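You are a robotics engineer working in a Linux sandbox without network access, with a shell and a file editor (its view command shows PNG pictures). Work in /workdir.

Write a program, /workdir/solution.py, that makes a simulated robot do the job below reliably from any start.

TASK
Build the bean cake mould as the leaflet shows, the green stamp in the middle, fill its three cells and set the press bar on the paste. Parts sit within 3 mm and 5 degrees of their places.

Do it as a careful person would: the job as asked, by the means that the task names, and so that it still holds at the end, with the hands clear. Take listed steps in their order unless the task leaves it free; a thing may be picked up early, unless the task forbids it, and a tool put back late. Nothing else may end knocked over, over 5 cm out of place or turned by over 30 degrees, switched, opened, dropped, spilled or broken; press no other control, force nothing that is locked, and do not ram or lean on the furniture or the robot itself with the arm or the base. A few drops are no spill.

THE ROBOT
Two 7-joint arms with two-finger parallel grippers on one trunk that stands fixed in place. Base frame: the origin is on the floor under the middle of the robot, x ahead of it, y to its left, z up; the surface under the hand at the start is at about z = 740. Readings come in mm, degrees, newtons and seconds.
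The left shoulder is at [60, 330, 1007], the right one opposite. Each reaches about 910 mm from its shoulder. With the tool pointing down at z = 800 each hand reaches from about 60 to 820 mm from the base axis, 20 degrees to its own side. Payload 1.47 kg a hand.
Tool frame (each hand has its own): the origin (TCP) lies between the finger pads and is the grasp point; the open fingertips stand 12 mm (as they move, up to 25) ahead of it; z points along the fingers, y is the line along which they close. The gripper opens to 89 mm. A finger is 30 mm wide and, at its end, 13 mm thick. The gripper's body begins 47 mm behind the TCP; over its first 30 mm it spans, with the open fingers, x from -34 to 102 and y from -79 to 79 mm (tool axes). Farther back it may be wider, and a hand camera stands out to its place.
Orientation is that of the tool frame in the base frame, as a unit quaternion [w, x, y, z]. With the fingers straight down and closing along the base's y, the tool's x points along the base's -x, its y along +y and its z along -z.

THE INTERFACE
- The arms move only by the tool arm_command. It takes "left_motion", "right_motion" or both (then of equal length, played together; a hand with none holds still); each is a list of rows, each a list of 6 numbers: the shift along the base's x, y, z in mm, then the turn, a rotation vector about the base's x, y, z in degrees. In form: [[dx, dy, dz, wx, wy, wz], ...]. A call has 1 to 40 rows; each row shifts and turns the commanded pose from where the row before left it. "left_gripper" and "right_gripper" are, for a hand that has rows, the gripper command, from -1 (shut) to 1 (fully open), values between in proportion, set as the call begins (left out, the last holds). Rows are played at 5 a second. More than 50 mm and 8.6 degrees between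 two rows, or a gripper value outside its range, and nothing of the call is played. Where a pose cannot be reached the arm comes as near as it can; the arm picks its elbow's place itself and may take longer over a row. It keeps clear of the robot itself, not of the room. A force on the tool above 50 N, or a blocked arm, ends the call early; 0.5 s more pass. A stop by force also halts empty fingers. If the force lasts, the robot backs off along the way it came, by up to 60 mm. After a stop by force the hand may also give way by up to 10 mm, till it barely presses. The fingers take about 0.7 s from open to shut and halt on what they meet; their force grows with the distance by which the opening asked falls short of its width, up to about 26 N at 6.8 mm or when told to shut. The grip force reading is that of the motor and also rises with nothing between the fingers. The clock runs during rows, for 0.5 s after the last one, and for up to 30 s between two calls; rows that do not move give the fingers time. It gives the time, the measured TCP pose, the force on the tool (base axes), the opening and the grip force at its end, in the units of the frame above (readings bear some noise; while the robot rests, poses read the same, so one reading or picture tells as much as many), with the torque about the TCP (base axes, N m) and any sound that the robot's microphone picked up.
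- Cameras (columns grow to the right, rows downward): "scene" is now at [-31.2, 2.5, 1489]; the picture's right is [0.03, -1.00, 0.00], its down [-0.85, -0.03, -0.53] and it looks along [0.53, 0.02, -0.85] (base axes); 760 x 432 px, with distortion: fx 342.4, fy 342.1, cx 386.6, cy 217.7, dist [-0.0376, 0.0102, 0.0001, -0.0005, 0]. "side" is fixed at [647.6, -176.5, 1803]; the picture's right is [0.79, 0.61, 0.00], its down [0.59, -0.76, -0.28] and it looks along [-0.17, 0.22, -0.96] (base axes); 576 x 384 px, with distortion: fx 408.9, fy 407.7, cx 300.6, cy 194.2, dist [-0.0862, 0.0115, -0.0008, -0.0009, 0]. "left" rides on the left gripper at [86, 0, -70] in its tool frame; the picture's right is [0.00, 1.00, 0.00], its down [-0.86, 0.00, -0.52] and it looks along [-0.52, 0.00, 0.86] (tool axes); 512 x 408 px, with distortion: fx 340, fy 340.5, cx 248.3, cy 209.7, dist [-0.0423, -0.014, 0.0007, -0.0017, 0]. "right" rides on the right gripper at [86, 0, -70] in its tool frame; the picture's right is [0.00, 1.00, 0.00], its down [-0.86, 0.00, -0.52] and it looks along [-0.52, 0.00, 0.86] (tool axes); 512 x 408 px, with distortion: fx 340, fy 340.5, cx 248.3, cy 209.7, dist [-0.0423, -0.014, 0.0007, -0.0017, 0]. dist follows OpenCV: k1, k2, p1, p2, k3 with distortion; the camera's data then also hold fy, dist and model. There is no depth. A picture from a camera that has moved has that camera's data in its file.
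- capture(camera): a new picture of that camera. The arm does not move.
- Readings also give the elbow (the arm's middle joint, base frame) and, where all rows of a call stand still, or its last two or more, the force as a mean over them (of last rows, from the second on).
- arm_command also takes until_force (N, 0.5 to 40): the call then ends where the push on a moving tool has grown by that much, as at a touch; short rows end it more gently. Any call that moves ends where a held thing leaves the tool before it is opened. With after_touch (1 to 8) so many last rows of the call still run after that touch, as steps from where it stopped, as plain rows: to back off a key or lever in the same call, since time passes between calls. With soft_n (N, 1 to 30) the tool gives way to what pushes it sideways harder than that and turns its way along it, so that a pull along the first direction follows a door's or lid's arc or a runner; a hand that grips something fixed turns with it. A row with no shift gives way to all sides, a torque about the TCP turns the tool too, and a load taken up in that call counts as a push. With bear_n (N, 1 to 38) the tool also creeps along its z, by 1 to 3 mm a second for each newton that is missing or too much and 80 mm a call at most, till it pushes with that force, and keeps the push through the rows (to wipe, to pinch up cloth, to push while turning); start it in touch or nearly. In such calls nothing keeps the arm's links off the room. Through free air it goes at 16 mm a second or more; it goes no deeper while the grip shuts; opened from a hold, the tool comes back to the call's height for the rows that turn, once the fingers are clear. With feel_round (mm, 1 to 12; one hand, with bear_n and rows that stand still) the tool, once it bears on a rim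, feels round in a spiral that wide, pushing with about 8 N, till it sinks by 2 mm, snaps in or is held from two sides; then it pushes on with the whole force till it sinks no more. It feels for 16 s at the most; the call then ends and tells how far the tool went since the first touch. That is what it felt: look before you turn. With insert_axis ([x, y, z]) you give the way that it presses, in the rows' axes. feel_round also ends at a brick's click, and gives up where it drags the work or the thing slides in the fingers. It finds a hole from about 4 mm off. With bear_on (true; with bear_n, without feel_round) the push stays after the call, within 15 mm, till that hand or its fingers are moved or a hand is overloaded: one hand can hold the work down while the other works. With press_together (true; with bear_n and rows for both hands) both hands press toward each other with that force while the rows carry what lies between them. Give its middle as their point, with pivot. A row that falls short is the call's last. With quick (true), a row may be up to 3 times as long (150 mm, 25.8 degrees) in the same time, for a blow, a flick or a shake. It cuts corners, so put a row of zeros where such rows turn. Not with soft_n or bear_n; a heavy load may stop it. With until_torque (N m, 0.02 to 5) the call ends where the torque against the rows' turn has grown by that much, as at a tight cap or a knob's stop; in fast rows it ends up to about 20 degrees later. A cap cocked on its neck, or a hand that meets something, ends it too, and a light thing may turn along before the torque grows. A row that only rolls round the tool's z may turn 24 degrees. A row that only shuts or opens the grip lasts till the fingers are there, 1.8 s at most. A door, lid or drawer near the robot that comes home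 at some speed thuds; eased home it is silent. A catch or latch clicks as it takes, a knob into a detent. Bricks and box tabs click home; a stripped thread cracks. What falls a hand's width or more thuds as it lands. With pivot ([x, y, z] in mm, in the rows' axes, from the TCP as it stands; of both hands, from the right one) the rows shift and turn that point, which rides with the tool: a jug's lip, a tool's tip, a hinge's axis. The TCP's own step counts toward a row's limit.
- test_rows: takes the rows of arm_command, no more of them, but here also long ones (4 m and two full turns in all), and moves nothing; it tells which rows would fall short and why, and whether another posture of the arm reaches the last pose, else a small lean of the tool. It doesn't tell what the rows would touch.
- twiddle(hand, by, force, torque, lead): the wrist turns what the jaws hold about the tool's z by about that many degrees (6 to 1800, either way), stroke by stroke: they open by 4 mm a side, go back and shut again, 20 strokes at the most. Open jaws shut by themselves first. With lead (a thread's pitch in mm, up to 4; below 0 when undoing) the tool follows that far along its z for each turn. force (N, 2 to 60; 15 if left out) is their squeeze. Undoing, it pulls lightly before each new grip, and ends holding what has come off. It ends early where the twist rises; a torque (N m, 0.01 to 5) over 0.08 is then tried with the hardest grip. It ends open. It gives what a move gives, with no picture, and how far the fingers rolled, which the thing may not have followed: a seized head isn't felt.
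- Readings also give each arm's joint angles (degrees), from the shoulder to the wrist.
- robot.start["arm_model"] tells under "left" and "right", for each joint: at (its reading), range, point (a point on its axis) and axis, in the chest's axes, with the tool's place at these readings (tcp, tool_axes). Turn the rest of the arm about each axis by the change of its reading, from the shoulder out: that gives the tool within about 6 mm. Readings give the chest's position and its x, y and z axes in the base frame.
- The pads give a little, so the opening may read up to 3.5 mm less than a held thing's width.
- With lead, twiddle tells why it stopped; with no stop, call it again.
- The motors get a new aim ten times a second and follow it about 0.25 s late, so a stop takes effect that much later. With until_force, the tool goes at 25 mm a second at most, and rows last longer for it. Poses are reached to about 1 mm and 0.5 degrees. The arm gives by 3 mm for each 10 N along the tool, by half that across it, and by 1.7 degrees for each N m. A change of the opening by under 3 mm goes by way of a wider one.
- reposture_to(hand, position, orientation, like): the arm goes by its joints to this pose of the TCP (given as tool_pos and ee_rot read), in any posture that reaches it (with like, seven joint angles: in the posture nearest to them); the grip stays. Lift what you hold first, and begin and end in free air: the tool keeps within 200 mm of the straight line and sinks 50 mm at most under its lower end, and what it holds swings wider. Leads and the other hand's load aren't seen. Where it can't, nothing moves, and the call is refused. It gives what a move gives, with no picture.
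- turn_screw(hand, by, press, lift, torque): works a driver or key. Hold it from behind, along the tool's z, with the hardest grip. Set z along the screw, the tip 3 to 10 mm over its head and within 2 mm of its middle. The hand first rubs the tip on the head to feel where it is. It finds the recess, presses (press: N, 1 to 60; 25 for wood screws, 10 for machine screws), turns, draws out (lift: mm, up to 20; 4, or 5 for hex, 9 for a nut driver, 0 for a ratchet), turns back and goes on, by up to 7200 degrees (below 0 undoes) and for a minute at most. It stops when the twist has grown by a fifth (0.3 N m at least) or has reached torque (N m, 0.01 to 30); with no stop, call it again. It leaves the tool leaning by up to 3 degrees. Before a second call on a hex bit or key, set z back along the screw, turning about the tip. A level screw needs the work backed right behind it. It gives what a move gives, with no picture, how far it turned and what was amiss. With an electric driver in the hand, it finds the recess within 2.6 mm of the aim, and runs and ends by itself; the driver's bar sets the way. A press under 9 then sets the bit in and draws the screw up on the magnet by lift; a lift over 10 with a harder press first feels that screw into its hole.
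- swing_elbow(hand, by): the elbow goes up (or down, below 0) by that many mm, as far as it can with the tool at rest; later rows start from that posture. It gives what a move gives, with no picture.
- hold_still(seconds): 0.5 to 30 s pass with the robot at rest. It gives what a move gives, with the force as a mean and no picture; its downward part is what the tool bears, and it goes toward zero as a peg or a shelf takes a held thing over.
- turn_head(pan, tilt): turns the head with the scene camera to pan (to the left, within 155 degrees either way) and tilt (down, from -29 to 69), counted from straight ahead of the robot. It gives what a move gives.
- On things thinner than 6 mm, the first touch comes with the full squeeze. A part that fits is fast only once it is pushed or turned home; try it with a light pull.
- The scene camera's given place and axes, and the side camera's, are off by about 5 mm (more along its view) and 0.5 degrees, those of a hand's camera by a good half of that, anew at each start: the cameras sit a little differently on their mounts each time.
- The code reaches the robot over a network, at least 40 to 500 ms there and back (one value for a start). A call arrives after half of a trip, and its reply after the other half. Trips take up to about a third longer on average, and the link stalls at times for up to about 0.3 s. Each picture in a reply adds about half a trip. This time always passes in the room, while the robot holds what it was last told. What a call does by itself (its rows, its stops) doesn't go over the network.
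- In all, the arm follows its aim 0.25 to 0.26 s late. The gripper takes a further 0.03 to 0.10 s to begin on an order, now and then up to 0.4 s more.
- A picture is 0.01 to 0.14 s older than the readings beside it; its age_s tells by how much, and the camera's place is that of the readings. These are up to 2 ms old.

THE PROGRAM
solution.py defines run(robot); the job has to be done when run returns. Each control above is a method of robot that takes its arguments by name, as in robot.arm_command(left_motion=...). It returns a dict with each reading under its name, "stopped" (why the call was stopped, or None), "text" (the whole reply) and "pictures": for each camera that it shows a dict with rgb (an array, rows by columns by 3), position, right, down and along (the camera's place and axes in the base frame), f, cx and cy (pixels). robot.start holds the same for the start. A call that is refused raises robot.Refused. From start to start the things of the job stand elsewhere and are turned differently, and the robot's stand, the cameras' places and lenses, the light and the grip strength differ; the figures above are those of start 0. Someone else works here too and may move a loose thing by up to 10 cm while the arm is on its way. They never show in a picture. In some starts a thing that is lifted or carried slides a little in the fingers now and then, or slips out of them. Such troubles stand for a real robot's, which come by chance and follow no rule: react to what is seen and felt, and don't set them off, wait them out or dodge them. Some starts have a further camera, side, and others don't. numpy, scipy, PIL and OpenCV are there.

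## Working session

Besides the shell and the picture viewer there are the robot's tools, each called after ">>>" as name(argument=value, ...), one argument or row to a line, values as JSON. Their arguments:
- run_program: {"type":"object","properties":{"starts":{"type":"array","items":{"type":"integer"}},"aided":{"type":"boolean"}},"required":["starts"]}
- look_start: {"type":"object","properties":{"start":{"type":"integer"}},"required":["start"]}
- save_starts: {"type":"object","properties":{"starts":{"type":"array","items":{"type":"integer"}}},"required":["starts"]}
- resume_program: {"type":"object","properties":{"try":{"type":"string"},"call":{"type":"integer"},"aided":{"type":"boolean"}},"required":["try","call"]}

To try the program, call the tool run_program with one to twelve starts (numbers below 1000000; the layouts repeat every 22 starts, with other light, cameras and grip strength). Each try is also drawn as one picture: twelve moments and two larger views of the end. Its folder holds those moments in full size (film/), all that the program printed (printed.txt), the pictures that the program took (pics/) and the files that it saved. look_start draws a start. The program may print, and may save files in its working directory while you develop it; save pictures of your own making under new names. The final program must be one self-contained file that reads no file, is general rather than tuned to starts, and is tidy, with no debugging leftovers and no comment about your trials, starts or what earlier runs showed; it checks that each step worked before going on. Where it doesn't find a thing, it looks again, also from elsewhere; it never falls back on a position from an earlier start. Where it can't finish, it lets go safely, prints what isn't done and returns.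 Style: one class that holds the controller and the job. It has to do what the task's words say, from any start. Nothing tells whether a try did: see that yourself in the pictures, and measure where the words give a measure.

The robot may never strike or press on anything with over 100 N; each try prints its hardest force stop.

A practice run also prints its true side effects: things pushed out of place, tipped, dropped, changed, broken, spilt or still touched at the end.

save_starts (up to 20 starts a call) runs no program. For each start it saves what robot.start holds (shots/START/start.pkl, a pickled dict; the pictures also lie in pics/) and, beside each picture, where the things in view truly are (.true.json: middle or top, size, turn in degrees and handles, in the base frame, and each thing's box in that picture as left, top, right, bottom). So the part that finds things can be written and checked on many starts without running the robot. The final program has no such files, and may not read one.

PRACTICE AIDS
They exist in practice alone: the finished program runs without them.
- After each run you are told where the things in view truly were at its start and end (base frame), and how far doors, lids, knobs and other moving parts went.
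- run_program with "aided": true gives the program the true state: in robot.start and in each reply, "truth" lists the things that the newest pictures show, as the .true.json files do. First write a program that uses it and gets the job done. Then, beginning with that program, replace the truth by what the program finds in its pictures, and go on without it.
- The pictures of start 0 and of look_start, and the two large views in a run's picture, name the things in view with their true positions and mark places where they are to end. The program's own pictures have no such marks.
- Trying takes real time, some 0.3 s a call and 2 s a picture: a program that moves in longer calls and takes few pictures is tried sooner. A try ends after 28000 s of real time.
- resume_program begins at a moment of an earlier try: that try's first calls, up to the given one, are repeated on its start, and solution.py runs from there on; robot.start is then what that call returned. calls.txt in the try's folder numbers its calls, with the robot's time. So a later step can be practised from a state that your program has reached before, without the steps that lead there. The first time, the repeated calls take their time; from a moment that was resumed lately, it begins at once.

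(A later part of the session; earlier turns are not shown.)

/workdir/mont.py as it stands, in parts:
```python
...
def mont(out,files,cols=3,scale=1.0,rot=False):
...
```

>>> run_program(
  starts=[1001,1002,1003,1004,1005,1006,1007,1008,1009,1010,1011],
)

```text
start 1001: the program ran to its end; ended at 735 s after 423 calls; force stops 0; side effects: none; picture: runs/028_start1001/film.png
truly, at the start (base frame, mm): mould board middle [479.0, 1.0, 796.0], turned -98.0 degrees; mould rail middle [400.0, 322.0, 757.0], turned -85.0 degrees; mould rail middle [465.0, 402.0, 757.0], turned 89.0 degrees; cross slat middle [689.0, 311.0, 755.0], turned -87.0 degrees; cross slat middle [519.0, 290.0, 755.0], turned 92.0 degrees; cross slat middle [634.0, 431.0, 755.0], turned -35.0 degrees; cross slat middle [684.0, 180.0, 755.0], turned 12.0 degrees; flower stamp middle [463.0, -444.0, 748.0], turned 143.0 degrees; ring stamp middle [461.0, -228.0, 748.0], turned -78.0 degrees; lattice stamp middle [430.0, -351.0, 748.0], turned 38.0 degrees; bean paste block middle [696.0, -264.0, 757.0], turned 129.0 degrees; bean paste block middle [572.0, -396.0, 761.0], turned -175.0 degrees; bean paste block middle [651.0, -347.0, 757.0], turned 52.0 degrees; press bar middle [699.0, -64.0, 765.0], turned -90.0 degrees; paste tray middle [559.0, -320.0, 744.0], turned -90.0 degrees
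truly, at the end (base frame, mm): mould board middle [479.0, 1.0, 796.0], turned -98.0 degrees; mould rail middle [509.0, -3.0, 778.0], turned -98.0 degrees; mould rail middle [448.0, 6.0, 778.0], turned 82.0 degrees; cross slat middle [467.0, -87.0, 781.0], turned 172.0 degrees; cross slat middle [492.0, 91.0, 781.0], turned -8.0 degrees; cross slat middle [474.0, -28.0, 781.0], turned -8.0 degrees; cross slat middle [483.0, 31.0, 781.0], turned -8.0 degrees; flower stamp middle [488.0, 61.0, 769.0], turned 172.0 degrees; ring stamp middle [479.0, 1.0, 769.0], turned -98.0 degrees; lattice stamp middle [470.0, -58.0, 769.0], turned 82.0 degrees; bean paste block middle [471.0, -58.0, 793.0], turned 172.0 degrees; bean paste block middle [488.0, 60.0, 793.0], turned -99.0 degrees; bean paste block middle [479.0, 1.0, 793.0], turned 82.0 degrees; press bar middle [478.0, 2.0, 835.0], turned -98.0 degrees; ribbed tin middle [474.0, -680.0, 759.0], turned -90.0 degrees; bean dumpling pack middle [454.0, 755.0, 749.0], turned -86.0 degrees

start 1002: the program ran to its end; ended at 806 s after 435 calls; force stops 0; side effects: none; picture: runs/028_start1002/film.png
truly, at the start (base frame, mm): mould board middle [567.0, -65.0, 796.0], turned -90.0 degrees; mould rail middle [426.0, 241.0, 757.0], turned -91.0 degrees; mould rail middle [585.0, 212.0, 757.0], turned -91.0 degrees; cross slat middle [739.0, 132.0, 755.0], turned 178.0 degrees; cross slat middle [677.0, 209.0, 755.0], turned 162.0 degrees; cross slat middle [542.0, 391.0, 755.0], turned -48.0 degrees; cross slat middle [516.0, 169.0, 755.0], turned 107.0 degrees; flower stamp middle [441.0, -476.0, 748.0], turned -164.0 degrees; ring stamp middle [504.0, -269.0, 748.0], turned 23.0 degrees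; lattice stamp middle [473.0, -406.0, 748.0], turned -91.0 degrees; bean paste block middle [616.0, -340.0, 761.0], turned -69.0 degrees; bean paste block middle [707.0, -262.0, 757.0], turned 97.0 degrees; bean paste block middle [814.0, -411.0, 757.0], turned -26.0 degrees; press bar middle [721.0, -31.0, 765.0], turned -87.0 degrees; paste tray middle [603.0, -395.0, 744.0], turned -93.0 degrees
truly, at the end (base frame, mm): mould board middle [562.0, -65.0, 796.0], turned -90.0 degrees; mould rail middle [593.0, -65.0, 778.0], turned -90.0 degrees; mould rail middle [531.0, -65.0, 778.0], turned -90.0 degrees; cross slat middle [563.0, -95.0, 781.0], turned 180.0 degrees; cross slat middle [562.0, -35.0, 781.0], turned 180.0 degrees; cross slat middle [563.0, 25.0, 781.0], turned 180.0 degrees; cross slat middle [562.0, -155.0, 781.0], turned 0.0 degrees; flower stamp middle [562.0, -6.0, 769.0], turned -90.0 degrees; ring stamp middle [562.0, -65.0, 769.0], turned 0.0 degrees; lattice stamp middle [562.0, -125.0, 769.0], turned -90.0 degrees; bean paste block middle [563.0, -5.0, 793.0], turned 0.0 degrees; bean paste block middle [563.0, -65.0, 793.0], turned 90.0 degrees; bean paste block middle [561.0, -127.0, 793.0], turned 0.0 degrees; press bar middle [563.0, -65.0, 835.0], turned -90.0 degrees; bean dumpling pack middle [504.0, 705.0, 749.0], turned -86.0 degrees; ribbed tin middle [524.0, -730.0, 759.0], turned -90.0 degrees

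start 1003: the program ran to its end; ended at 2053 s after 831 calls; force stops 0; side effects: cm ring on the floor; picture: runs/028_start1003/film.png
truly, at the start (base frame, mm): mould board middle [621.0, 86.0, 796.0], turned -98.0 degrees; mould rail middle [528.0, 426.0, 757.0], turned -84.0 degrees; mould rail middle [580.0, 393.0, 757.0], turned -95.0 degrees; cross slat middle [814.0, 491.0, 755.0], turned 118.0 degrees; cross slat middle [654.0, 502.0, 755.0], turned -85.0 degrees; cross slat middle [714.0, 372.0, 755.0], turned 11.0 degrees; cross slat middle [736.0, 320.0, 755.0], turned 5.0 degrees; flower stamp middle [540.0, -307.0, 748.0], turned -123.0 degrees; ring stamp middle [507.0, -204.0, 748.0], turned -6.0 degrees; lattice stamp middle [561.0, -115.0, 748.0], turned -26.0 degrees; bean paste block middle [771.0, -269.0, 757.0], turned 152.0 degrees; bean paste block middle [650.0, -302.0, 761.0], turned 42.0 degrees; bean paste block middle [749.0, -121.0, 757.0], turned -80.0 degrees; press bar middle [772.0, 64.0, 765.0], turned -91.0 degrees
truly, at the end (base frame, mm): mould board middle [621.0, 86.0, 796.0], turned -98.0 degrees; mould rail middle [528.0, 426.0, 757.0], turned -84.0 degrees; mould rail middle [580.0, 393.0, 757.0], turned -95.0 degrees; cross slat middle [814.0, 491.0, 755.0], turned 118.0 degrees; cross slat middle [654.0, 502.0, 755.0], turned -85.0 degrees; cross slat middle [714.0, 372.0, 755.0], turned 11.0 degrees; cross slat middle [736.0, 320.0, 755.0], turned 5.0 degrees; flower stamp middle [540.0, -307.0, 748.0], turned -123.0 degrees; ring stamp middle [335.0, -271.0, 8.0], turned -18.0 degrees; lattice stamp middle [561.0, -115.0, 748.0], turned -26.0 degrees; bean paste block middle [771.0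, -269.0, 757.0], turned 152.0 degrees; bean paste block middle [650.0, -302.0, 761.0], turned 42.0 degrees; bean paste block middle [749.0, -121.0, 757.0], turned -80.0 degrees; press bar middle [772.0, 64.0, 765.0], turned -91.0 degrees; ribbed tin middle [578.0, -579.0, 759.0], turned -87.0 degrees
The green stamp is tried again: it was not lifted.
The green stamp is tried again: the fingers missed it.
The green stamp is tried again: it is no longer there.
The green stamp is tried again: it is no longer there.
The green stamp is tried again: it is no longer there.
The green stamp is tried again: it is no longer there.
The green stamp is tried again: it is no longer there.
The green stamp is tried again: the hand did not get there.
The green stamp is tried again: it is no longer there.
The green stamp is tried again: the fingers missed it.
The green stamp is tried again: it is no longer there.
The green stamp is tried again: it is no longer there.
The green stamp is tried again: it is no longer there.
The green stamp is tried again: it is no longer there.
Stopped because the green stamp could not be seated. Not seated: green stamp, red stamp, black stamp, rail, rail, slat, slat, slat, slat, paste, paste, paste, press bar.

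start 1004: the program ran to its end; ended at 838 s after 292 calls; force stops 0; side effects: none; picture: runs/028_start1004/film.png
truly, at the start (base frame, mm): mould board middle [489.0, -70.0, 796.0], turned -90.0 degrees; mould rail middle [456.0, 319.0, 757.0], turned 64.0 degrees; mould rail middle [542.0, 376.0, 757.0], turned -88.0 degrees; cross slat middle [643.0, 255.0, 755.0], turned -26.0 degrees; cross slat middle [601.0, 140.0, 755.0], turned -42.0 degrees; cross slat middle [435.0, 124.0, 755.0], turned -155.0 degrees; cross slat middle [674.0, 344.0, 755.0], turned 169.0 degrees; flower stamp middle [433.0, -437.0, 748.0], turned 142.0 degrees; ring stamp middle [646.0, -261.0, 748.0], turned -11.0 degrees; lattice stamp middle [768.0, -369.0, 748.0], turned 175.0 degrees; bean paste block middle [625.0, -327.0, 757.0], turned 174.0 degrees; bean paste block middle [432.0, -276.0, 757.0], turned 13.0 degrees; bean paste block middle [526.0, -419.0, 761.0], turned 140.0 degrees; press bar middle [647.0, -72.0, 765.0], turned 104.0 degrees; paste tray middle [534.0, -360.0, 744.0], turned -89.0 degrees; leaflet middle [820.0, -80.0, 873.0], turned -91.0 degrees
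truly, at the end (base frame, mm): mould board middle [489.0, -70.0, 796.0], turned -90.0 degrees; mould rail middle [456.0, 319.0, 757.0], turned 64.0 degrees; mould rail middle [542.0, 376.0, 757.0], turned -88.0 degrees; cross slat middle [643.0, 255.0, 755.0], turned -26.0 degrees; cross slat middle [601.0, 140.0, 755.0], turned -42.0 degrees; cross slat middle [435.0, 124.0, 755.0], turned -155.0 degrees; cross slat middle [674.0, 344.0, 755.0], turned 169.0 degrees; flower stamp middle [433.0, -437.0, 748.0], turned 142.0 degrees; ring stamp middle [675.0, -254.0, 748.0], turned -11.0 degrees; lattice stamp middle [768.0, -369.0, 748.0], turned 175.0 degrees; bean paste block middle [625.0, -327.0, 757.0], turned 174.0 degrees; bean paste block middle [432.0, -276.0, 757.0], turned 13.0 degrees; bean paste block middle [526.0, -419.0, 761.0], turned 140.0 degrees; press bar middle [647.0, -72.0, 765.0], turned 104.0 degrees; bean dumpling pack middle [454.0, 705.0, 749.0], turned -86.0 degrees; ribbed tin middle [474.0, -730.0, 759.0], turned -90.0 degrees
The green stamp is tried again: it is no longer there.
Stopped because no green stamp was found that a hand can take. Not seated: green stamp, red stamp, black stamp, rail, rail, slat, slat, slat, slat, paste, paste, paste, press bar.

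start 1005: the program ran to its end; ended at 851 s after 451 calls; force stops 0; side effects: none; picture: runs/028_start1005/film.png
truly, at the start (base frame, mm): mould board middle [546.0, 98.0, 796.0], turned -97.0 degrees; mould rail middle [492.0, 389.0, 757.0], turned -94.0 degrees; mould rail middle [641.0, 536.0, 757.0], turned 102.0 degrees; cross slat middle [809.0, 500.0, 755.0], turned 70.0 degrees; cross slat middle [546.0, 373.0, 755.0], turned -103.0 degrees; cross slat middle [591.0, 325.0, 755.0], turned 91.0 degrees; cross slat middle [674.0, 280.0, 755.0], turned -3.0 degrees; flower stamp middle [491.0, -325.0, 748.0], turned 124.0 degrees; ring stamp middle [494.0, -141.0, 748.0], turned 58.0 degrees; lattice stamp middle [439.0, -235.0, 748.0], turned -86.0 degrees; bean paste block middle [818.0, -105.0, 757.0], turned 10.0 degrees; bean paste block middle [741.0, -275.0, 757.0], turned -122.0 degrees; bean paste block middle [741.0, -154.0, 757.0], turned 175.0 degrees; press bar middle [707.0, 62.0, 765.0], turned -85.0 degrees; paste tray middle [609.0, -220.0, 744.0], turned -90.0 degrees
truly, at the end (base frame, mm): mould board middle [545.0, 97.0, 796.0], turned -97.0 degrees; mould rail middle [513.0, 101.0, 778.0], turned -97.0 degrees; mould rail middle [575.0, 93.0, 778.0], turned 83.0 degrees; cross slat middle [540.0, 67.0, 781.0], turned -7.0 degrees; cross slat middle [533.0, 8.0, 781.0], turned 173.0 degrees; cross slat middle [548.0, 127.0, 781.0], turned -7.0 degrees; cross slat middle [555.0, 186.0, 781.0], turned -7.0 degrees; flower stamp middle [552.0, 157.0, 769.0], turned 173.0 degrees; ring stamp middle [545.0, 97.0, 769.0], turned 83.0 degrees; lattice stamp middle [538.0, 38.0, 769.0], turned -97.0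 degrees; bean paste block middle [538.0, 38.0, 793.0], turned 83.0 degrees; bean paste block middle [545.0, 97.0, 793.0], turned -97.0 degrees; bean paste block middle [553.0, 156.0, 793.0], turned 173.0 degrees; press bar middle [544.0, 96.0, 835.0], turned -97.0 degrees; ribbed tin middle [524.0, -580.0, 759.0], turned -90.0 degrees
The red stamp is tried again: it is no longer there.

start 1006: the program ran to its end; ended at 993 s after 569 calls; force stops 0; side effects: none; picture: runs/028_start1006/film.png
truly, at the start (base frame, mm): mould board middle [484.0, -99.0, 796.0], turned -86.0 degrees; mould rail middle [441.0, 278.0, 757.0], turned -92.0 degrees; mould rail middle [504.0, 328.0, 757.0], turned -98.0 degrees; cross slat middle [788.0, 199.0, 755.0], turned -144.0 degrees; cross slat middle [709.0, 70.0, 755.0], turned 77.0 degrees; cross slat middle [487.0, 145.0, 755.0], turned 3.0 degrees; cross slat middle [641.0, 198.0, 755.0], turned 9.0 degrees; flower stamp middle [649.0, -440.0, 748.0], turned -5.0 degrees; ring stamp middle [442.0, -406.0, 748.0], turned 110.0 degrees; lattice stamp middle [445.0, -298.0, 748.0], turned -48.0 degrees; bean paste block middle [631.0, -584.0, 757.0], turned -43.0 degrees; bean paste block middle [723.0, -427.0, 757.0], turned 25.0 degrees; bean paste block middle [616.0, -240.0, 757.0], turned 170.0 degrees; press bar middle [640.0, -15.0, 765.0], turned -88.0 degrees; paste tray middle [559.0, -420.0, 744.0], turned -90.0 degrees
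truly, at the end (base frame, mm): mould board middle [482.0, -98.0, 796.0], turned -86.0 degrees; mould rail middle [513.0, -97.0, 778.0], turned -86.0 degrees; mould rail middle [451.0, -101.0, 778.0], turned -86.0 degrees; cross slat middle [480.0, -70.0, 781.0], turned -176.0 degrees; cross slat middle [484.0, -129.0, 781.0], turned 4.0 degrees; cross slat middle [476.0, -9.0, 781.0], turned 4.0 degrees; cross slat middle [487.0, -189.0, 781.0], turned 3.0 degrees; flower stamp middle [479.0, -39.0, 769.0], turned 4.0 degrees; ring stamp middle [483.0, -98.0, 769.0], turned -176.0 degrees; lattice stamp middle [487.0, -158.0, 769.0], turned 4.0 degrees; bean paste block middle [478.0, -39.0, 793.0], turned 4.0 degrees; bean paste block middle [487.0, -157.0, 793.0], turned 94.0 degrees; bean paste block middle [483.0, -97.0, 793.0], turned -176.0 degrees; press bar middle [483.0, -99.0, 835.0], turned -86.0 degrees; bean dumpling pack middle [454.0, 655.0, 749.0], turned -86.0 degrees; paste tray middle [559.0, -420.0, 744.0], turned -90.0 degrees
The green stamp is tried again: it was not lifted.
The black stamp is tried again: it was not lifted.
The slat is tried again: it was not lifted.
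The paste is tried again: it is no longer there.

start 1007: the program ran to its end; ended at 754 s after 434 calls; force stops 0; side effects: none; picture: runs/028_start1007/film.png
truly, at the start (base frame, mm): mould board middle [575.0, -71.0, 796.0], turned -90.0 degrees; mould rail middle [520.0, 217.0, 757.0], turned -81.0 degrees; mould rail middle [731.0, 296.0, 757.0], turned 157.0 degrees; cross slat middle [782.0, 201.0, 755.0], turned -13.0 degrees; cross slat middle [702.0, 404.0, 755.0], turned -46.0 degrees; cross slat middle [681.0, 140.0, 755.0], turned -171.0 degrees; cross slat middle [567.0, 181.0, 755.0], turned 91.0 degrees; flower stamp middle [559.0, -445.0, 748.0], turned 175.0 degrees; ring stamp middle [576.0, -366.0, 748.0], turned 97.0 degrees; lattice stamp middle [505.0, -312.0, 748.0], turned 174.0 degrees; bean paste block middle [583.0, -270.0, 757.0], turned -63.0 degrees; bean paste block middle [669.0, -302.0, 761.0], turned -48.0 degrees; bean paste block middle [782.0, -321.0, 757.0], turned 7.0 degrees; press bar middle [738.0, -63.0, 765.0], turned -68.0 degrees; paste tray middle [666.0, -371.0, 744.0], turned -89.0 degrees
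truly, at the end (base frame, mm): mould board middle [569.0, -74.0, 796.0], turned -90.0 degrees; mould rail middle [600.0, -73.0, 778.0], turned -90.0 degrees; mould rail middle [538.0, -74.0, 778.0], turned 90.0 degrees; cross slat middle [570.0, -104.0, 781.0], turned 0.0 degrees; cross slat middle [570.0, -43.0, 781.0], turned 0.0 degrees; cross slat middle [569.0, 16.0, 781.0], turned -180.0 degrees; cross slat middle [570.0, -164.0, 781.0], turned 0.0 degrees; flower stamp middle [569.0, -14.0, 769.0], turned -180.0 degrees; ring stamp middle [569.0, -74.0, 769.0], turned 90.0 degrees; lattice stamp middle [570.0, -134.0, 769.0], turned -180.0 degrees; bean paste block middle [569.0, -13.0, 793.0], turned 0.0 degrees; bean paste block middle [569.0, -73.0, 793.0], turned 0.0 degrees; bean paste block middle [570.0, -134.0, 793.0], turned 90.0 degrees; press bar middle [570.0, -74.0, 835.0], turned -90.0 degrees; bean dumpling pack middle [554.0, 705.0, 749.0], turned -86.0 degrees; ribbed tin middle [574.0, -730.0, 759.0], turned -90.0 degrees

start 1008: the program ran to its end; ended at 688 s after 427 calls; force stops 0; side effects: none; picture: runs/028_start1008/film.png
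truly, at the start (base frame, mm): mould board middle [508.0, 32.0, 796.0], turned -90.0 degrees; mould rail middle [483.0, 312.0, 757.0], turned 102.0 degrees; mould rail middle [551.0, 334.0, 757.0], turned -90.0 degrees; cross slat middle [764.0, 311.0, 755.0], turned 99.0 degrees; cross slat middle [526.0, 541.0, 755.0], turned 115.0 degrees; cross slat middle [677.0, 197.0, 755.0], turned 16.0 degrees; cross slat middle [623.0, 288.0, 755.0], turned 137.0 degrees; flower stamp middle [722.0, -157.0, 748.0], turned -96.0 degrees; ring stamp middle [516.0, -175.0, 748.0], turned 155.0 degrees; lattice stamp middle [506.0, -302.0, 748.0], turned 46.0 degrees; bean paste block middle [563.0, -413.0, 757.0], turned -89.0 degrees; bean paste block middle [722.0, -27.0, 757.0], turned 125.0 degrees; bean paste block middle [485.0, -383.0, 757.0], turned 158.0 degrees; press bar middle [633.0, 20.0, 765.0], turned 92.0 degrees; paste tray middle [609.0, -270.0, 744.0], turned -90.0 degrees
truly, at the end (base frame, mm): mould board middle [508.0, 31.0, 796.0], turned -90.0 degrees; mould rail middle [539.0, 31.0, 778.0], turned 90.0 degrees; mould rail middle [477.0, 31.0, 778.0], turned -90.0 degrees; cross slat middle [508.0, 1.0, 781.0], turned 0.0 degrees; cross slat middle [508.0, -59.0, 781.0], turned 0.0 degrees; cross slat middle [507.0, 121.0, 781.0], turned 0.0 degrees; cross slat middle [508.0, 62.0, 781.0], turned -180.0 degrees; flower stamp middle [508.0, 92.0, 769.0], turned -180.0 degrees; ring stamp middle [508.0, 32.0, 769.0], turned -180.0 degrees; lattice stamp middle [508.0, -29.0, 769.0], turned 90.0 degrees; bean paste block middle [507.0, 92.0, 793.0], turned 0.0 degrees; bean paste block middle [508.0, -28.0, 793.0], turned -180.0 degrees; bean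 paste block middle [508.0, 32.0, 793.0], turned -180.0 degrees; press bar middle [508.0, 32.0, 835.0], turned 90.0 degrees; ribbed tin middle [524.0, -630.0, 759.0], turned -90.0 degrees

start 1009: the program ran to its end; ended at 703 s after 433 calls; force stops 0; side effects: none; picture: runs/028_start1009/film.png
truly, at the start (base frame, mm): mould board middle [526.0, -63.0, 796.0], turned -88.0 degrees; mould rail middle [443.0, 227.0, 757.0], turned -93.0 degrees; mould rail middle [521.0, 251.0, 757.0], turned -86.0 degrees; cross slat middle [822.0, 274.0, 755.0], turned 1.0 degrees; cross slat middle [637.0, 65.0, 755.0], turned 83.0 degrees; cross slat middle [662.0, 250.0, 755.0], turned -6.0 degrees; cross slat middle [747.0, 364.0, 755.0], turned 72.0 degrees; flower stamp middle [740.0, -328.0, 748.0], turned -72.0 degrees; ring stamp middle [506.0, -257.0, 748.0], turned 112.0 degrees; lattice stamp middle [505.0, -381.0, 748.0], turned -63.0 degrees; bean paste block middle [708.0, -215.0, 757.0], turned 92.0 degrees; bean paste block middle [720.0, -438.0, 757.0], turned -76.0 degrees; bean paste block middle [509.0, -475.0, 757.0], turned 95.0 degrees; press bar middle [743.0, -20.0, 765.0], turned -90.0 degrees; paste tray middle [609.0, -370.0, 744.0], turned -90.0 degrees; leaflet middle [888.0, -70.0, 873.0], turned -90.0 degrees
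truly, at the end (base frame, mm): mould board middle [526.0, -63.0, 796.0], turned -88.0 degrees; mould rail middle [495.0, -64.0, 778.0], turned -88.0 degrees; mould rail middle [557.0, -62.0, 778.0], turned -88.0 degrees; cross slat middle [528.0, -93.0, 781.0], turned 2.0 degrees; cross slat middle [529.0, -153.0, 781.0], turned 2.0 degrees; cross slat middle [525.0, -33.0, 781.0], turned 2.0 degrees; cross slat middle [522.0, 27.0, 781.0], turned 2.0 degrees; flower stamp middle [523.0, -3.0, 769.0], turned 2.0 degrees; ring stamp middle [526.0, -63.0, 769.0], turned 92.0 degrees; lattice stamp middle [528.0, -123.0, 769.0], turned 2.0 degrees; bean paste block middle [526.0, -63.0, 793.0], turned 92.0 degrees; bean paste block middle [529.0, -124.0, 793.0], turned 2.0 degrees; bean paste block middle [525.0, -4.0, 793.0], turned -178.0 degrees; press bar middle [526.0, -63.0, 835.0], turned -88.0 degrees; bean dumpling pack middle [504.0, 705.0, 749.0], turned -86.0 degrees; ribbed tin middle [524.0, -730.0, 759.0], turned -90.0 degrees

start 1010: the program ran to its end; ended at 763 s after 441 calls; force stops 0; side effects: none; picture: runs/028_start1010/film.png
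truly, at the start (base frame, mm): mould board middle [568.0, -6.0, 796.0], turned -99.0 degrees; mould rail middle [438.0, 389.0, 757.0], turned 92.0 degrees; mould rail middle [524.0, 318.0, 757.0], turned 73.0 degrees; cross slat middle [812.0, 399.0, 755.0], turned -62.0 degrees; cross slat middle [609.0, 397.0, 755.0], turned -64.0 degrees; cross slat middle [607.0, 242.0, 755.0], turned -90.0 degrees; cross slat middle [675.0, 313.0, 755.0], turned 81.0 degrees; flower stamp middle [482.0, -428.0, 748.0], turned 126.0 degrees; ring stamp middle [511.0, -224.0, 748.0], turned 105.0 degrees; lattice stamp middle [704.0, -289.0, 748.0], turned 51.0 degrees; bean paste block middle [513.0, -351.0, 757.0], turned 100.0 degrees; bean paste block middle [600.0, -359.0, 761.0], turned -14.0 degrees; bean paste block middle [777.0, -321.0, 757.0], turned -78.0 degrees; press bar middle [717.0, -39.0, 765.0], turned -91.0 degrees; paste tray middle [609.0, -320.0, 744.0], turned -90.0 degrees
truly, at the end (base frame, mm): mould board middle [566.0, -6.0, 796.0], turned -99.0 degrees; mould rail middle [596.0, -12.0, 778.0], turned 81.0 degrees; mould rail middle [534.0, -1.0, 778.0], turned 81.0 degrees; cross slat middle [560.0, -36.0, 781.0], turned -9.0 degrees; cross slat middle [569.0, 23.0, 781.0], turned 170.0 degrees; cross slat middle [550.0, -95.0, 781.0], turned 171.0 degrees; cross slat middle [579.0, 83.0, 781.0], turned -9.0 degrees; flower stamp middle [575.0, 52.0, 769.0], turned 171.0 degrees; ring stamp middle [566.0, -6.0, 769.0], turned 81.0 degrees; lattice stamp middle [556.0, -66.0, 769.0], turned 81.0 degrees; bean paste block middle [575.0, 53.0, 793.0], turned 171.0 degrees; bean paste block middle [566.0, -6.0, 793.0], turned -9.0 degrees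; bean paste block middle [556.0, -65.0, 793.0], turned -9.0 degrees; press bar middle [565.0, -6.0, 835.0], turned -99.0 degrees; ribbed tin middle [524.0, -680.0, 759.0], turned -90.0 degrees; bean dumpling pack middle [504.0, 755.0, 749.0], turned -86.0 degrees

start 1011: the program ran to its end; ended at 679 s after 425 calls; force stops 0; side effects: none; picture: runs/028_start1011/film.png
truly, at the start (base frame, mm): mould board middle [480.0, -98.0, 796.0], turned -98.0 degrees; mould rail middle [442.0, 179.0, 757.0], turned -93.0 degrees; mould rail middle [477.0, 193.0, 757.0], turned -90.0 degrees; cross slat middle [531.0, 222.0, 755.0], turned -120.0 degrees; cross slat middle [702.0, 328.0, 755.0], turned 177.0 degrees; cross slat middle [619.0, 202.0, 755.0], turned 85.0 degrees; cross slat middle [587.0, 109.0, 755.0], turned -19.0 degrees; flower stamp middle [417.0, -512.0, 748.0], turned -99.0 degrees; ring stamp middle [433.0, -327.0, 748.0], turned -119.0 degrees; lattice stamp middle [439.0, -440.0, 748.0], turned -80.0 degrees; bean paste block middle [548.0, -419.0, 761.0], turned 73.0 degrees; bean paste block middle [610.0, -564.0, 757.0], turned -159.0 degrees; bean paste block middle [646.0, -381.0, 757.0], turned -147.0 degrees; press bar middle [657.0, -190.0, 765.0], turned -98.0 degrees; paste tray middle [548.0, -426.0, 744.0], turned -87.0 degrees
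truly, at the end (base frame, mm): mould board middle [480.0, -98.0, 796.0], turned -98.0 degrees; mould rail middle [511.0, -103.0, 778.0], turned -98.0 degrees; mould rail middle [449.0, -94.0, 778.0], turned -98.0 degrees; cross slat middle [493.0, -9.0, 781.0], turned 172.0 degrees; cross slat middle [476.0, -128.0, 781.0], turned 172.0 degrees; cross slat middle [468.0, -188.0, 781.0], turned -8.0 degrees; cross slat middle [485.0, -69.0, 781.0], turned -8.0 degrees; flower stamp middle [488.0, -39.0, 769.0], turned -98.0 degrees; ring stamp middle [480.0, -98.0, 769.0], turned -98.0 degrees; lattice stamp middle [471.0, -158.0, 769.0], turned -8.0 degrees; bean paste block middle [472.0, -157.0, 793.0], turned 82.0 degrees; bean paste block middle [480.0, -98.0, 793.0], turned -98.0 degrees; bean paste block middle [487.0, -39.0, 793.0], turned -98.0 degrees; press bar middle [480.0, -98.0, 835.0], turned -98.0 degrees; bean dumpling pack middle [454.0, 655.0, 749.0], turned -86.0 degrees; paste tray middle [548.0, -426.0, 744.0], turned -87.0 degrees
```

```bash
cd /workdir; ls runs/028_start1004 runs/028_start1004/pics | head -70; head -120 runs/028_start1004/calls.txt | cut -c1-170 | sed -n 50,120p
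```

```text
runs/028_start1004:
calls.txt
film
film.png
pics
printed.txt
solution.py

runs/028_start1004/pics:
000_left.json
000_left.png
000_right.json
000_right.png
000_scene.json
000_scene.png
000_side.json
000_side.png
006_scene.json
006_scene.png
010_left.json
010_left.png
015_left.json
015_left.png
019_left.json
019_left.png
024_left.json
024_left.png
029_left.json
029_left.png
033_left.json
033_left.png
036_left.json
036_left.png
043_right.json
043_right.png
048_right.json
048_right.png
052_right.json
052_right.png
057_right.json
057_right.png
062_right.json
062_right.png
066_right.json
066_right.png
069_right.json
069_right.png
074_right.json
074_right.png
076_right.json
076_right.png
083_right.json
083_right.png
088_right.json
088_right.png
093_right.json
093_right.png
099_right.json
099_right.png
104_right.json
104_right.png
109_right.json
109_right.png
114_right.json
114_right.png
118_right.json
118_right.png
123_right.json
123_right.png
127_right.json
50 78.5 s capture
51 83.5 s reposture_to
52 85.2 s arm_command
53 85.3 s capture
54 87.0 s reposture_to
55 87.9 s arm_command
56 88.0 s capture
57 117.1 s arm_command
58 118.4 s reposture_to
59 120.5 s arm_command
60 120.7 s capture
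61 123.1 s arm_command
62 123.3 s capture
63 124.8 s arm_command
64 126.2 s arm_command
65 128.5 s arm_command
66 130.1 s reposture_to
67 131.1 s arm_command
68 131.3 s capture
69 132.3 s arm_command
70 134.8 s reposture_to
71 136.0 s arm_command
72 136.2 s capture
73 137.6 s arm_command
74 142.0 s reposture_to
75 143.2 s arm_command
76 143.4 s capture
77 166.1 s arm_command
78 172.7 s reposture_to
79 175.0 s arm_command
80 175.2 s capture
81 176.8 s arm_command
82 183.8 s reposture_to
83 185.7 s arm_command
84 185.8 s capture
85 200.4 s arm_command
86 206.4 s reposture_to
87 207.3 s arm_command
88 207.5 s capture
89 208.5 s arm_command
90 211.1 s reposture_to
91 212.4 s arm_command
92 212.5 s capture
93 214.1 s arm_command
94 218.4 s reposture_to
95 219.7 s arm_command
96 219.9 s capture
97 235.8 s arm_command
98 237.9 s reposture_to
99 238.8 s arm_command
100 239.0 s capture
101 240.0 s arm_command
102 246.2 s reposture_to
103 247.6 s arm_command
104 247.7 s capture
105 249.2 s arm_command
106 253.5 s reposture_to
107 254.8 s arm_command
108 255.0 s capture
109 267.9 s arm_command
110 273.5 s reposture_to
111 274.4 s arm_command
112 274.5 s capture
113 277.1 s reposture_to
114 278.0 s arm_command
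115 278.2 s capture
116 282.6 s reposture_to
117 283.5 s arm_command
118 283.7 s capture
119 301.3 s reposture_to
120 302.1 s arm_command
```

View /workdir/runs/028_start1004/film.png

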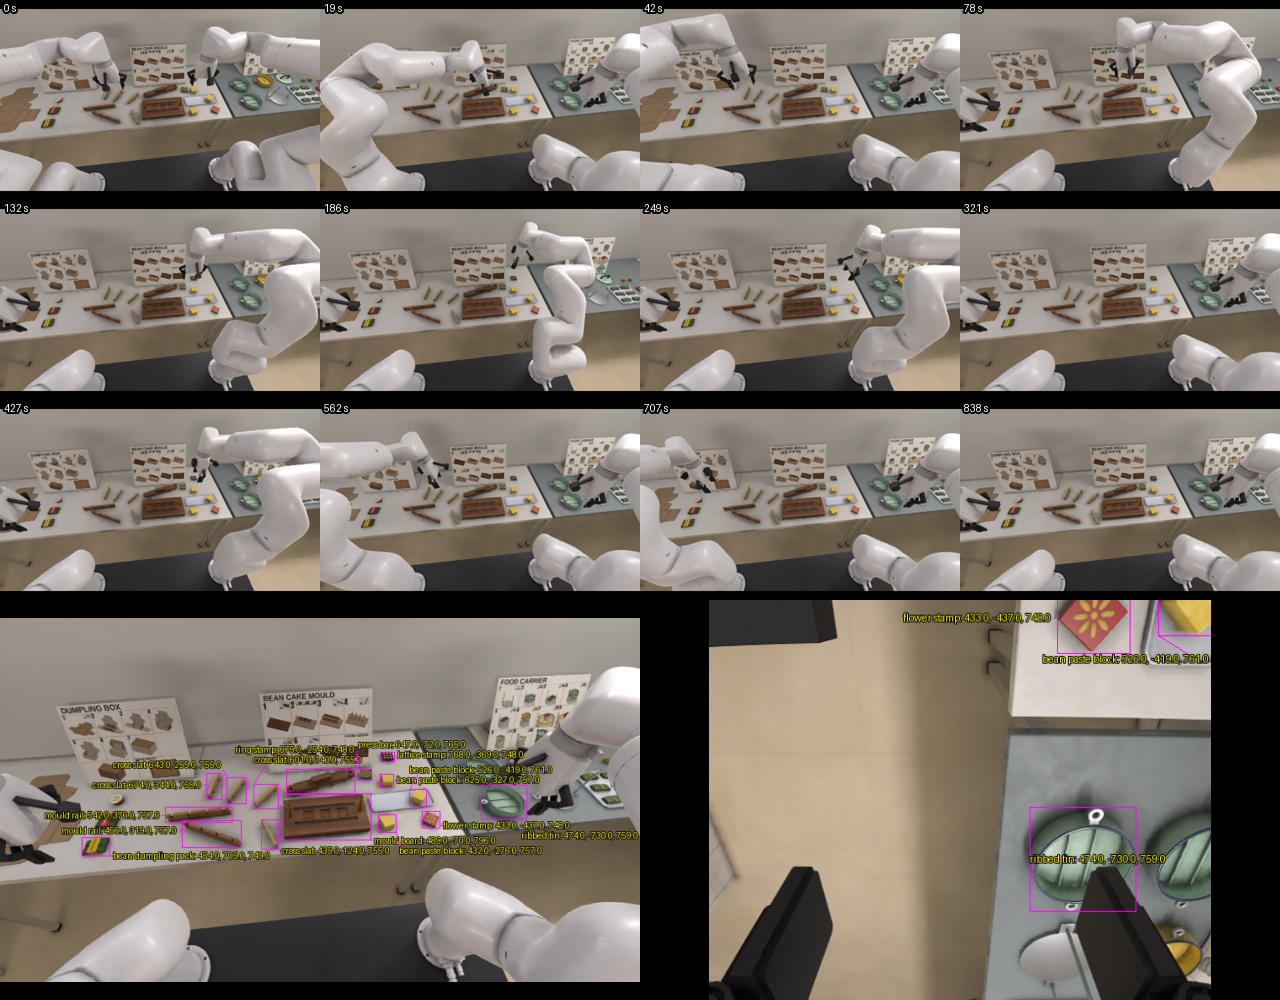

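```bash
cd /workdir && ls runs/028_start1004/pics/*.png | sed 's/.*\///' | tr '\n' ' '; cat mont.py; cat dev.py; cat runs/028_start1004/pics/074_right.json
```

```text
000_left.png 000_right.png 000_scene.png 000_side.png 006_scene.png 010_left.png 015_left.png 019_left.png 024_left.png 029_left.png 033_left.png 036_left.png 043_right.png 048_right.png 052_right.png 057_right.png 062_right.png 066_right.png 069_right.png 074_right.png 076_right.png 083_right.png 088_right.png 093_right.png 099_right.png 104_right.png 109_right.png 114_right.png 118_right.png 123_right.png 127_right.png 132_right.png 137_right.png 140_right.png 144_right.png 150_left.png 153_left.png 156_left.png 162_right.png 165_right.png 169_right.png 173_right.png 176_right.png 179_right.png 183_right.png 187_right.png 191_right.png 198_left.png 201_left.png 205_left.png 208_left.png 211_left.png 215_left.png 220_right.png 224_right.png 227_right.png 230_right.png 234_right.png 237_right.png 242_left.png 247_left.png 251_left.png 257_right.png 262_right.png 266_right.png 271_right.png 275_right.png 279_right.png 286_left.png 290_left.png 294_left.png 299_left.png 302_left.png 305_left.png 311_right.png 315_right.png 319_right.png 324_right.png 328_right.png 332_right.png import sys,cv2,numpy as np
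def mont(out,files,cols=3,scale=1.0,rot=False):
    ims=[cv2.imread(f) if isinstance(f,str) else f for f in files]
    if rot: ims=[i[::-1,::-1].copy() for i in ims]
    h=max(i.shape[0] for i in ims);w=max(i.shape[1] for i in ims)
    ims=[cv2.copyMakeBorder(i,0,h-i.shape[0],0,w-i.shape[1],0) for i in ims]
    ims=[cv2.resize(i,None,fx=scale,fy=scale,interpolation=cv2.INTER_CUBIC if scale>1 else cv2.INTER_AREA) for i in ims]
    while len(ims)%cols: ims.append(ims[0]*0)
    cv2.imwrite(out,np.vstack([np.hstack(ims[i:i+cols]) for i in range(0,len(ims),cols)]))
import pickle,glob,sys,time,numpy as np,cv2
np.set_printoptions(precision=2,suppress=True,linewidth=200)
exec(''.join(open('/workdir/src/'+f).read() for f in ('a_geom.py','b_vision.py','path.py')),globals())
from mont import mont
import load
NAMES={'paste tray':'tray','mould board':'board','mould rail':'rail','cross slat':'slat','flower stamp':'red stamp','ring stamp':'green stamp','lattice stamp':'black stamp','bean paste block':'paste','press bar':'press bar'}
LEAFLET_BOXES=LEAFLET.boxes
def remap(v,white=None):
    v.rgb=v.rgb.astype(np.float32)
    w=white_of(v.rgb)
    if w is None: w=white
    d=(v.given[2,3]-TABLE_Z-15)/max(0.5,-v.given[2,2])
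    v.maps=colour_maps(v.rgb,w,v.focal[0]/max(d,100)); v.white=w
    return v
def survey(s):
    d=glob.glob(f'/workdir/runs/00[678]_start{s}')[0]
    views,T,b=pickle.load(open(d+'/views.pkl','rb'))
    views={k:remap(v,np.full(3,180.)) for k,v in views.items() if v is not None}
    TT={}
    for t in T+load.truth(s): TT[t['name'],tuple(np.round(t['centre'],0))]=t
    return views,list(TT.values()),b
def tpose(t):
    c=np.array(t['centre'],float); c[2]-=t['size'][2]/2
    return pose(c,(0,0,t['yaw']))
def draw(v,items,scale=1,crop=None):
    im=cv2.resize(np.clip(v.rgb,0,255).astype(np.uint8)[:,:,::-1],None,fx=scale,fy=scale,interpolation=cv2.INTER_CUBIC)
    allp=[]
    for shape,w,*rest in items:
        if isinstance(shape,str): shape=SHAPES[shape]
        p,*_=visible_edges(v,shape,w,v.hand+(rest[0] if rest else []))
        if not len(p): continue
        px=(project(v,mapped(inv(v.pose)@w,p))[0]+0.5)*scale-0.5
        allp.append(px)
        for q in px: cv2.circle(im,tuple(np.round(q).astype(int)),0 if scale<3 else 1,(0,255,0) if shape.colour!='green' else (0,0,255),-1)
    if crop and allp:
        p=allp[0]; lo=np.maximum(p.min(0)-crop,0).astype(int); hi=(p.max(0)+crop).astype(int)
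        im=im[lo[1]:hi[1],lo[0]:hi[0]]
    return im[::-1,::-1].copy()
def views_of(run):
    out=[]
    with open(glob.glob(f'/workdir/runs/{run}')[0]+'/views.pkl','rb') as f:
        while True:
            try: out.append(pickle.load(f))
            except EOFError: return out
def opened(v):
    if v.rgb.ndim!=3:
        v.rgb=cv2.imdecode(v.rgb,1); remap(v,v.white)
    return v
def mould_of(v):
    return joined_shape(SHAPES['board'],[(SHAPES[SEATS[i].kind],w) for i,w in v.built.items()])
def refit(make,p0,groups,free=None,iters=4,prior=None):
    """groups: list of [views(or (view,solids) pairs), pose, spread]; Gauss-Newton on shape parameters and poses."""
    p=np.array(p0,float); n=len(p)
    for it in range(iters):
        sh=make(*p); H=np.zeros((n,n)); g=np.zeros(n); ss=[]
        alt=[make(*(p+0.02*np.eye(n)[i])) for i in range(n)]
        for G in groups:
            vs,w,spread,solids=G
            w,sup=fit_edges(vs,sh,w,w,spread,solids,reaches=(1.5,0.8,0.5)); G[1]=w
            A=[];B=[];y=[];W=[]
            for v in vs:
                rows=edge_equations(v,sh,w,w,list(solids),0.8)
                if not len(rows): continue
                pts=visible_edges(v,sh,w,v.hand+list(solids))[0]
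                D=[]
                for a in alt:
                    q=visible_edges(v,a,w,v.hand+list(solids))[0]
                    d=q[None]-pts[:,None]; j=norm(d,axis=2).argmin(1); d=d[np.arange(len(pts)),j]
                    d[norm(d,axis=1)>0.1]=0
                    D.append((rows[:,:3]*d).sum(1)/0.02)
                A.append(rows[:,:6]);B.append(np.array(D).T);y.append(rows[:,6]);W.append(rows[:,7]*np.clip((rows[:,8]-3)/20,0,1)/(1+(rows[:,6]/0.6)**2))
            A,B,y,W=map(np.concatenate,(A,B,y,W))
            AA=A.T*W@A+np.diag(0.25/np.square(spread)); AB=A.T*W@B
            H+=B.T*W@B-AB.T@np.linalg.solve(AA,AB); g+=B.T*W@y-AB.T@np.linalg.solve(AA,A.T*W@y)
            ss.append((sup,np.sqrt(np.average(y**2,weights=W))))
        p=p+np.linalg.solve(H+0.5*np.eye(n),g)
    return p,np.sqrt(np.diag(inv(H+1e-6*np.eye(n))))*0.3,np.array(ss)
{"position": [560.4, -249.7, 899.3], "right": [0.1846, 0.9828, -0.0024], "down": [0.841, -0.1568, 0.5178], "along": [0.5085, -0.0975, -0.8555], "f": 340.0, "cx": 248.3, "cy": 209.7, "fy": 340.5, "dist": [-0.0423, -0.014, 0.0007, -0.0017, 0], "model": "radial", "age_s": 0.052}
```

```bash
cd /workdir && python3 -c "
from mont import mont
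d='runs/028_start1004/pics/'
mont('m.png',[d+f+'_right.png' for f in ('066','069','074','076','083','088','093','099','104')],3,1.0,True)"
```

```text
(no output)
```

View /workdir/m.png

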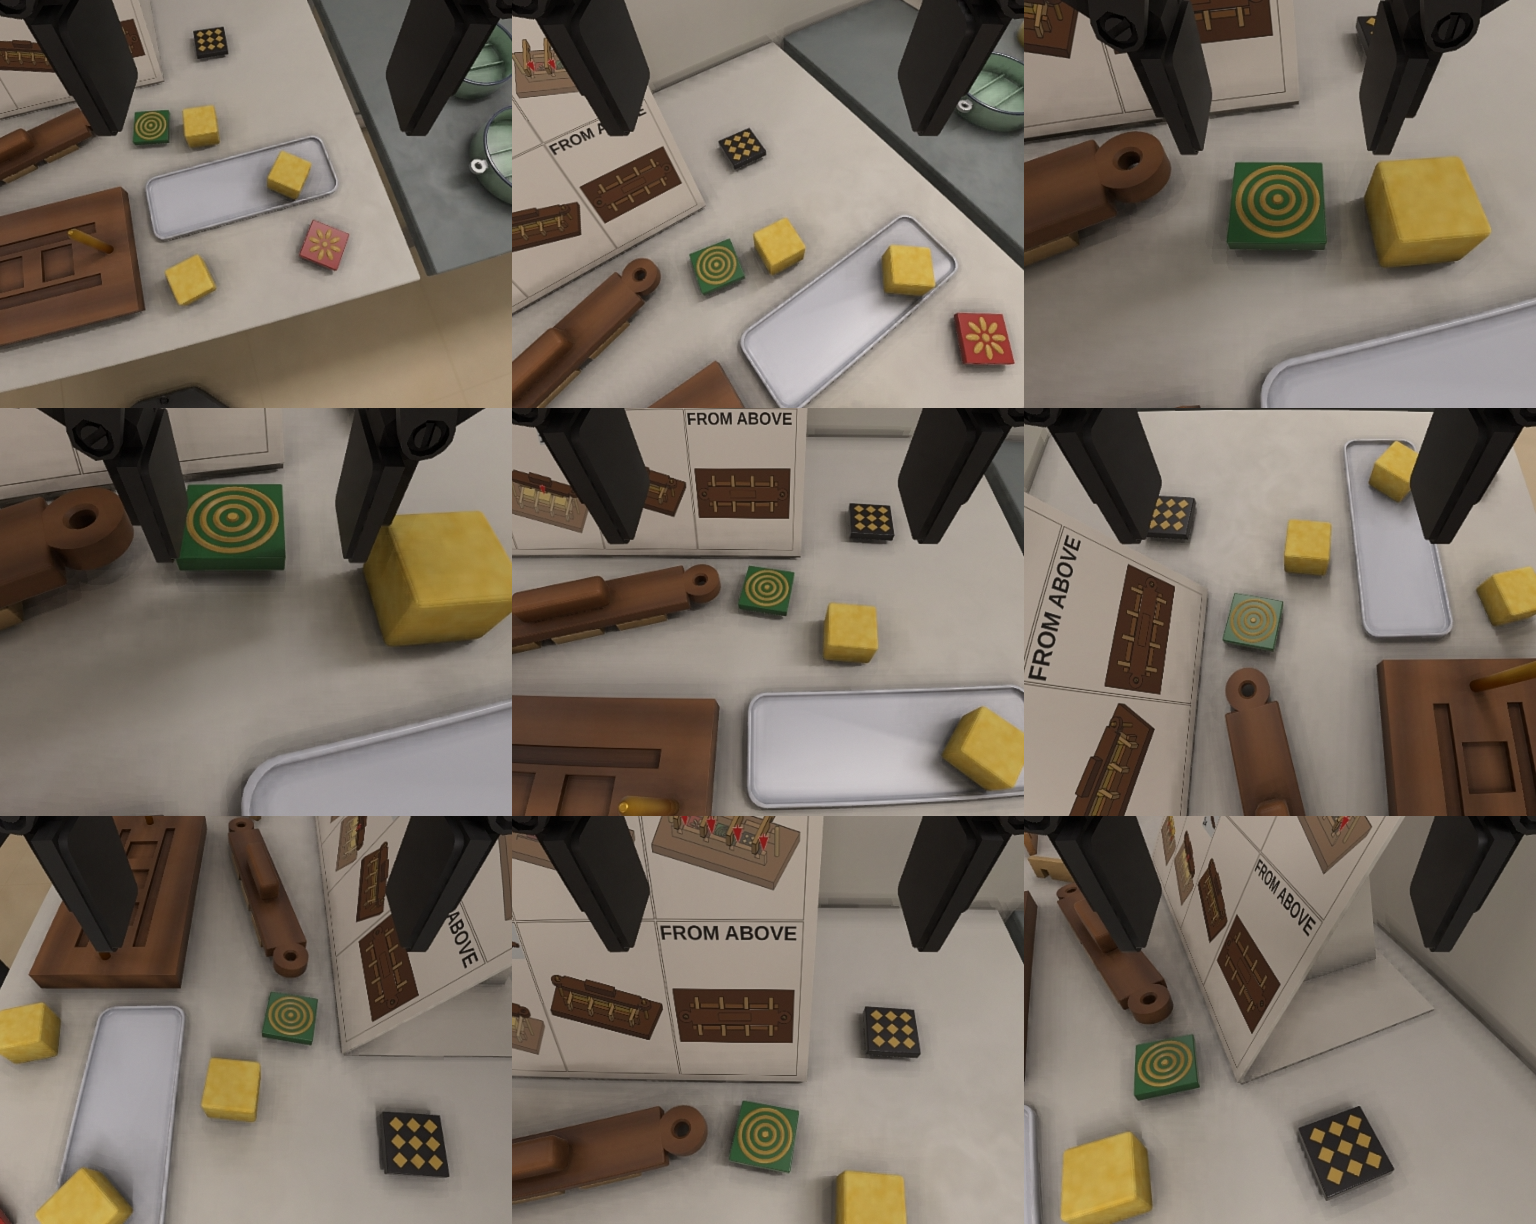

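```bash
cd /workdir && ls runs/028_start1003/pics/*.png | sed 's/.*\///;s/.png//' | tr '\n' ' '; python3 -c "
from mont import mont
import glob
f=sorted(glob.glob('runs/028_start1003/pics/*.png'))
print([x[-13:] for x in f[18:34]])
mont('m.png',f[18:34],4,0.75,True)"; sed -n 55,110p runs/028_start1003/calls.txt | tr '\n' ';'
```

```text
000_left 000_right 000_scene 000_side 006_scene 009_left 014_left 018_left 023_left 028_left 031_left 035_left 042_right 047_right 051_right 056_right 061_right 064_right 068_right 072_right 074_right 076_right 086_right 090_right 093_right 097_right 100_right 104_right 107_right 111_right 114_right 118_right 121_right 125_right 129_right 132_right 135_right 141_left 145_left 148_left 154_right 157_right 160_right 166_left 169_left 172_left 176_left 179_left 182_left 186_left 189_left 193_left 200_right 203_right 207_right 210_right 214_right 217_right 221_right 223_right 225_right 227_right 235_right 239_right 242_right 245_right 249_right 252_right 255_right 259_right 263_right 268_right 271_right 274_right 278_right 281_right 284_right 287_right 292_right 296_right 308_right 311_right 315_right 320_right 323_right 326_right 330_right 334_right 338_right 342_right 346_right 349_right 352_right 355_right 359_right 363_right 367_right 370_right 373_right 377_right 383_right 386_right 389_right 400_right 403_right 406_right 410_right 416_right 419_right 422_right 425_right 429_right 434_right 438_right 441_right 445_right 450_right 456_right 459_right 462_right 465_right 468_right 471_right 480_right 483_right 486_right 489_right 495_right 499_right 502_right 505_right 507_right 509_right 511_right 521_right 524_right 527_right 531_right 534_right 538_right 542_right 545_right 548_right 551_right 554_right 559_right 563_right 566_right 570_right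 574_right 577_right 580_right 584_right 587_right 590_right 595_left 598_left 601_left 606_right 609_right 612_right 618_left 621_left 624_left 627_left 630_left 633_left 636_left 639_left 643_left 647_left 649_left 656_left 659_left 663_left 667_left 670_left 674_left 678_left 682_left 687_left 690_left 694_left 698_left 702_left 706_left 709_left 713_left 718_left 721_left 724_left 727_left 731_left 735_left 739_left 742_left 745_left 749_left 752_left 756_left 760_left 763_left 766_left 771_right 774_right 777_right 782_left 785_left 788_left 791_left 795_left 798_left 801_left 804_left 808_left 814_right 817_right 820_right 824_right 827_right 830_right 833_right 839_right 842_right 845_right 848_right 854_right 857_right 860_right 864_right 870_right 874_right 878_right 882_right 885_right 889_right ['068_right.png', '072_right.png', '074_right.png', '076_right.png', '086_right.png', '090_right.png', '093_right.png', '097_right.png', '100_right.png', '104_right.png', '107_right.png', '111_right.png', '114_right.png', '118_right.png', '121_right.png', '125_right.png']
55 77.7 s arm_command;56 77.7 s capture;57 111.3 s reposture_to;58 112.7 s arm_command;59 112.7 s capture;60 115.0 s arm_command;61 115.1 s capture;62 116.9 s arm_command;63 116.9 s capture;64 118.6 s arm_command;65 121.2 s arm_command;66 122.5 s arm_command;67 123.9 s arm_command;68 124.9 s arm_command;69 129.2 s reposture_to;70 130.4 s arm_command;71 130.4 s capture;72 132.8 s reposture_to;73 133.6 s arm_command;74 133.6 s capture;75 138.4 s reposture_to;76 139.2 s arm_command;77 139.2 s capture;78 146.9 s reposture_to;79 147.7 s arm_command;80 147.7 s capture;81 150.2 s reposture_to;82 150.9 s arm_command;83 151.0 s capture;84 155.3 s reposture_to;85 156.0 s arm_command;86 156.1 s capture;87 161.7 s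 reposture_to;88 162.5 s arm_command;89 162.5 s capture;90 164.9 s reposture_to;91 165.7 s arm_command;92 165.7 s capture;93 170.0 s reposture_to;94 170.8 s arm_command;95 170.8 s capture;96 173.1 s reposture_to;97 173.8 s arm_command;98 173.9 s capture;99 179.9 s reposture_to;100 180.6 s arm_command;101 180.7 s capture;102 184.9 s reposture_to;103 185.7 s arm_command;104 185.7 s capture;105 200.0 s reposture_to;106 200.8 s arm_command;107 200.8 s capture;108 203.2 s reposture_to;109 204.0 s arm_command;110 204.0 s capture;
```

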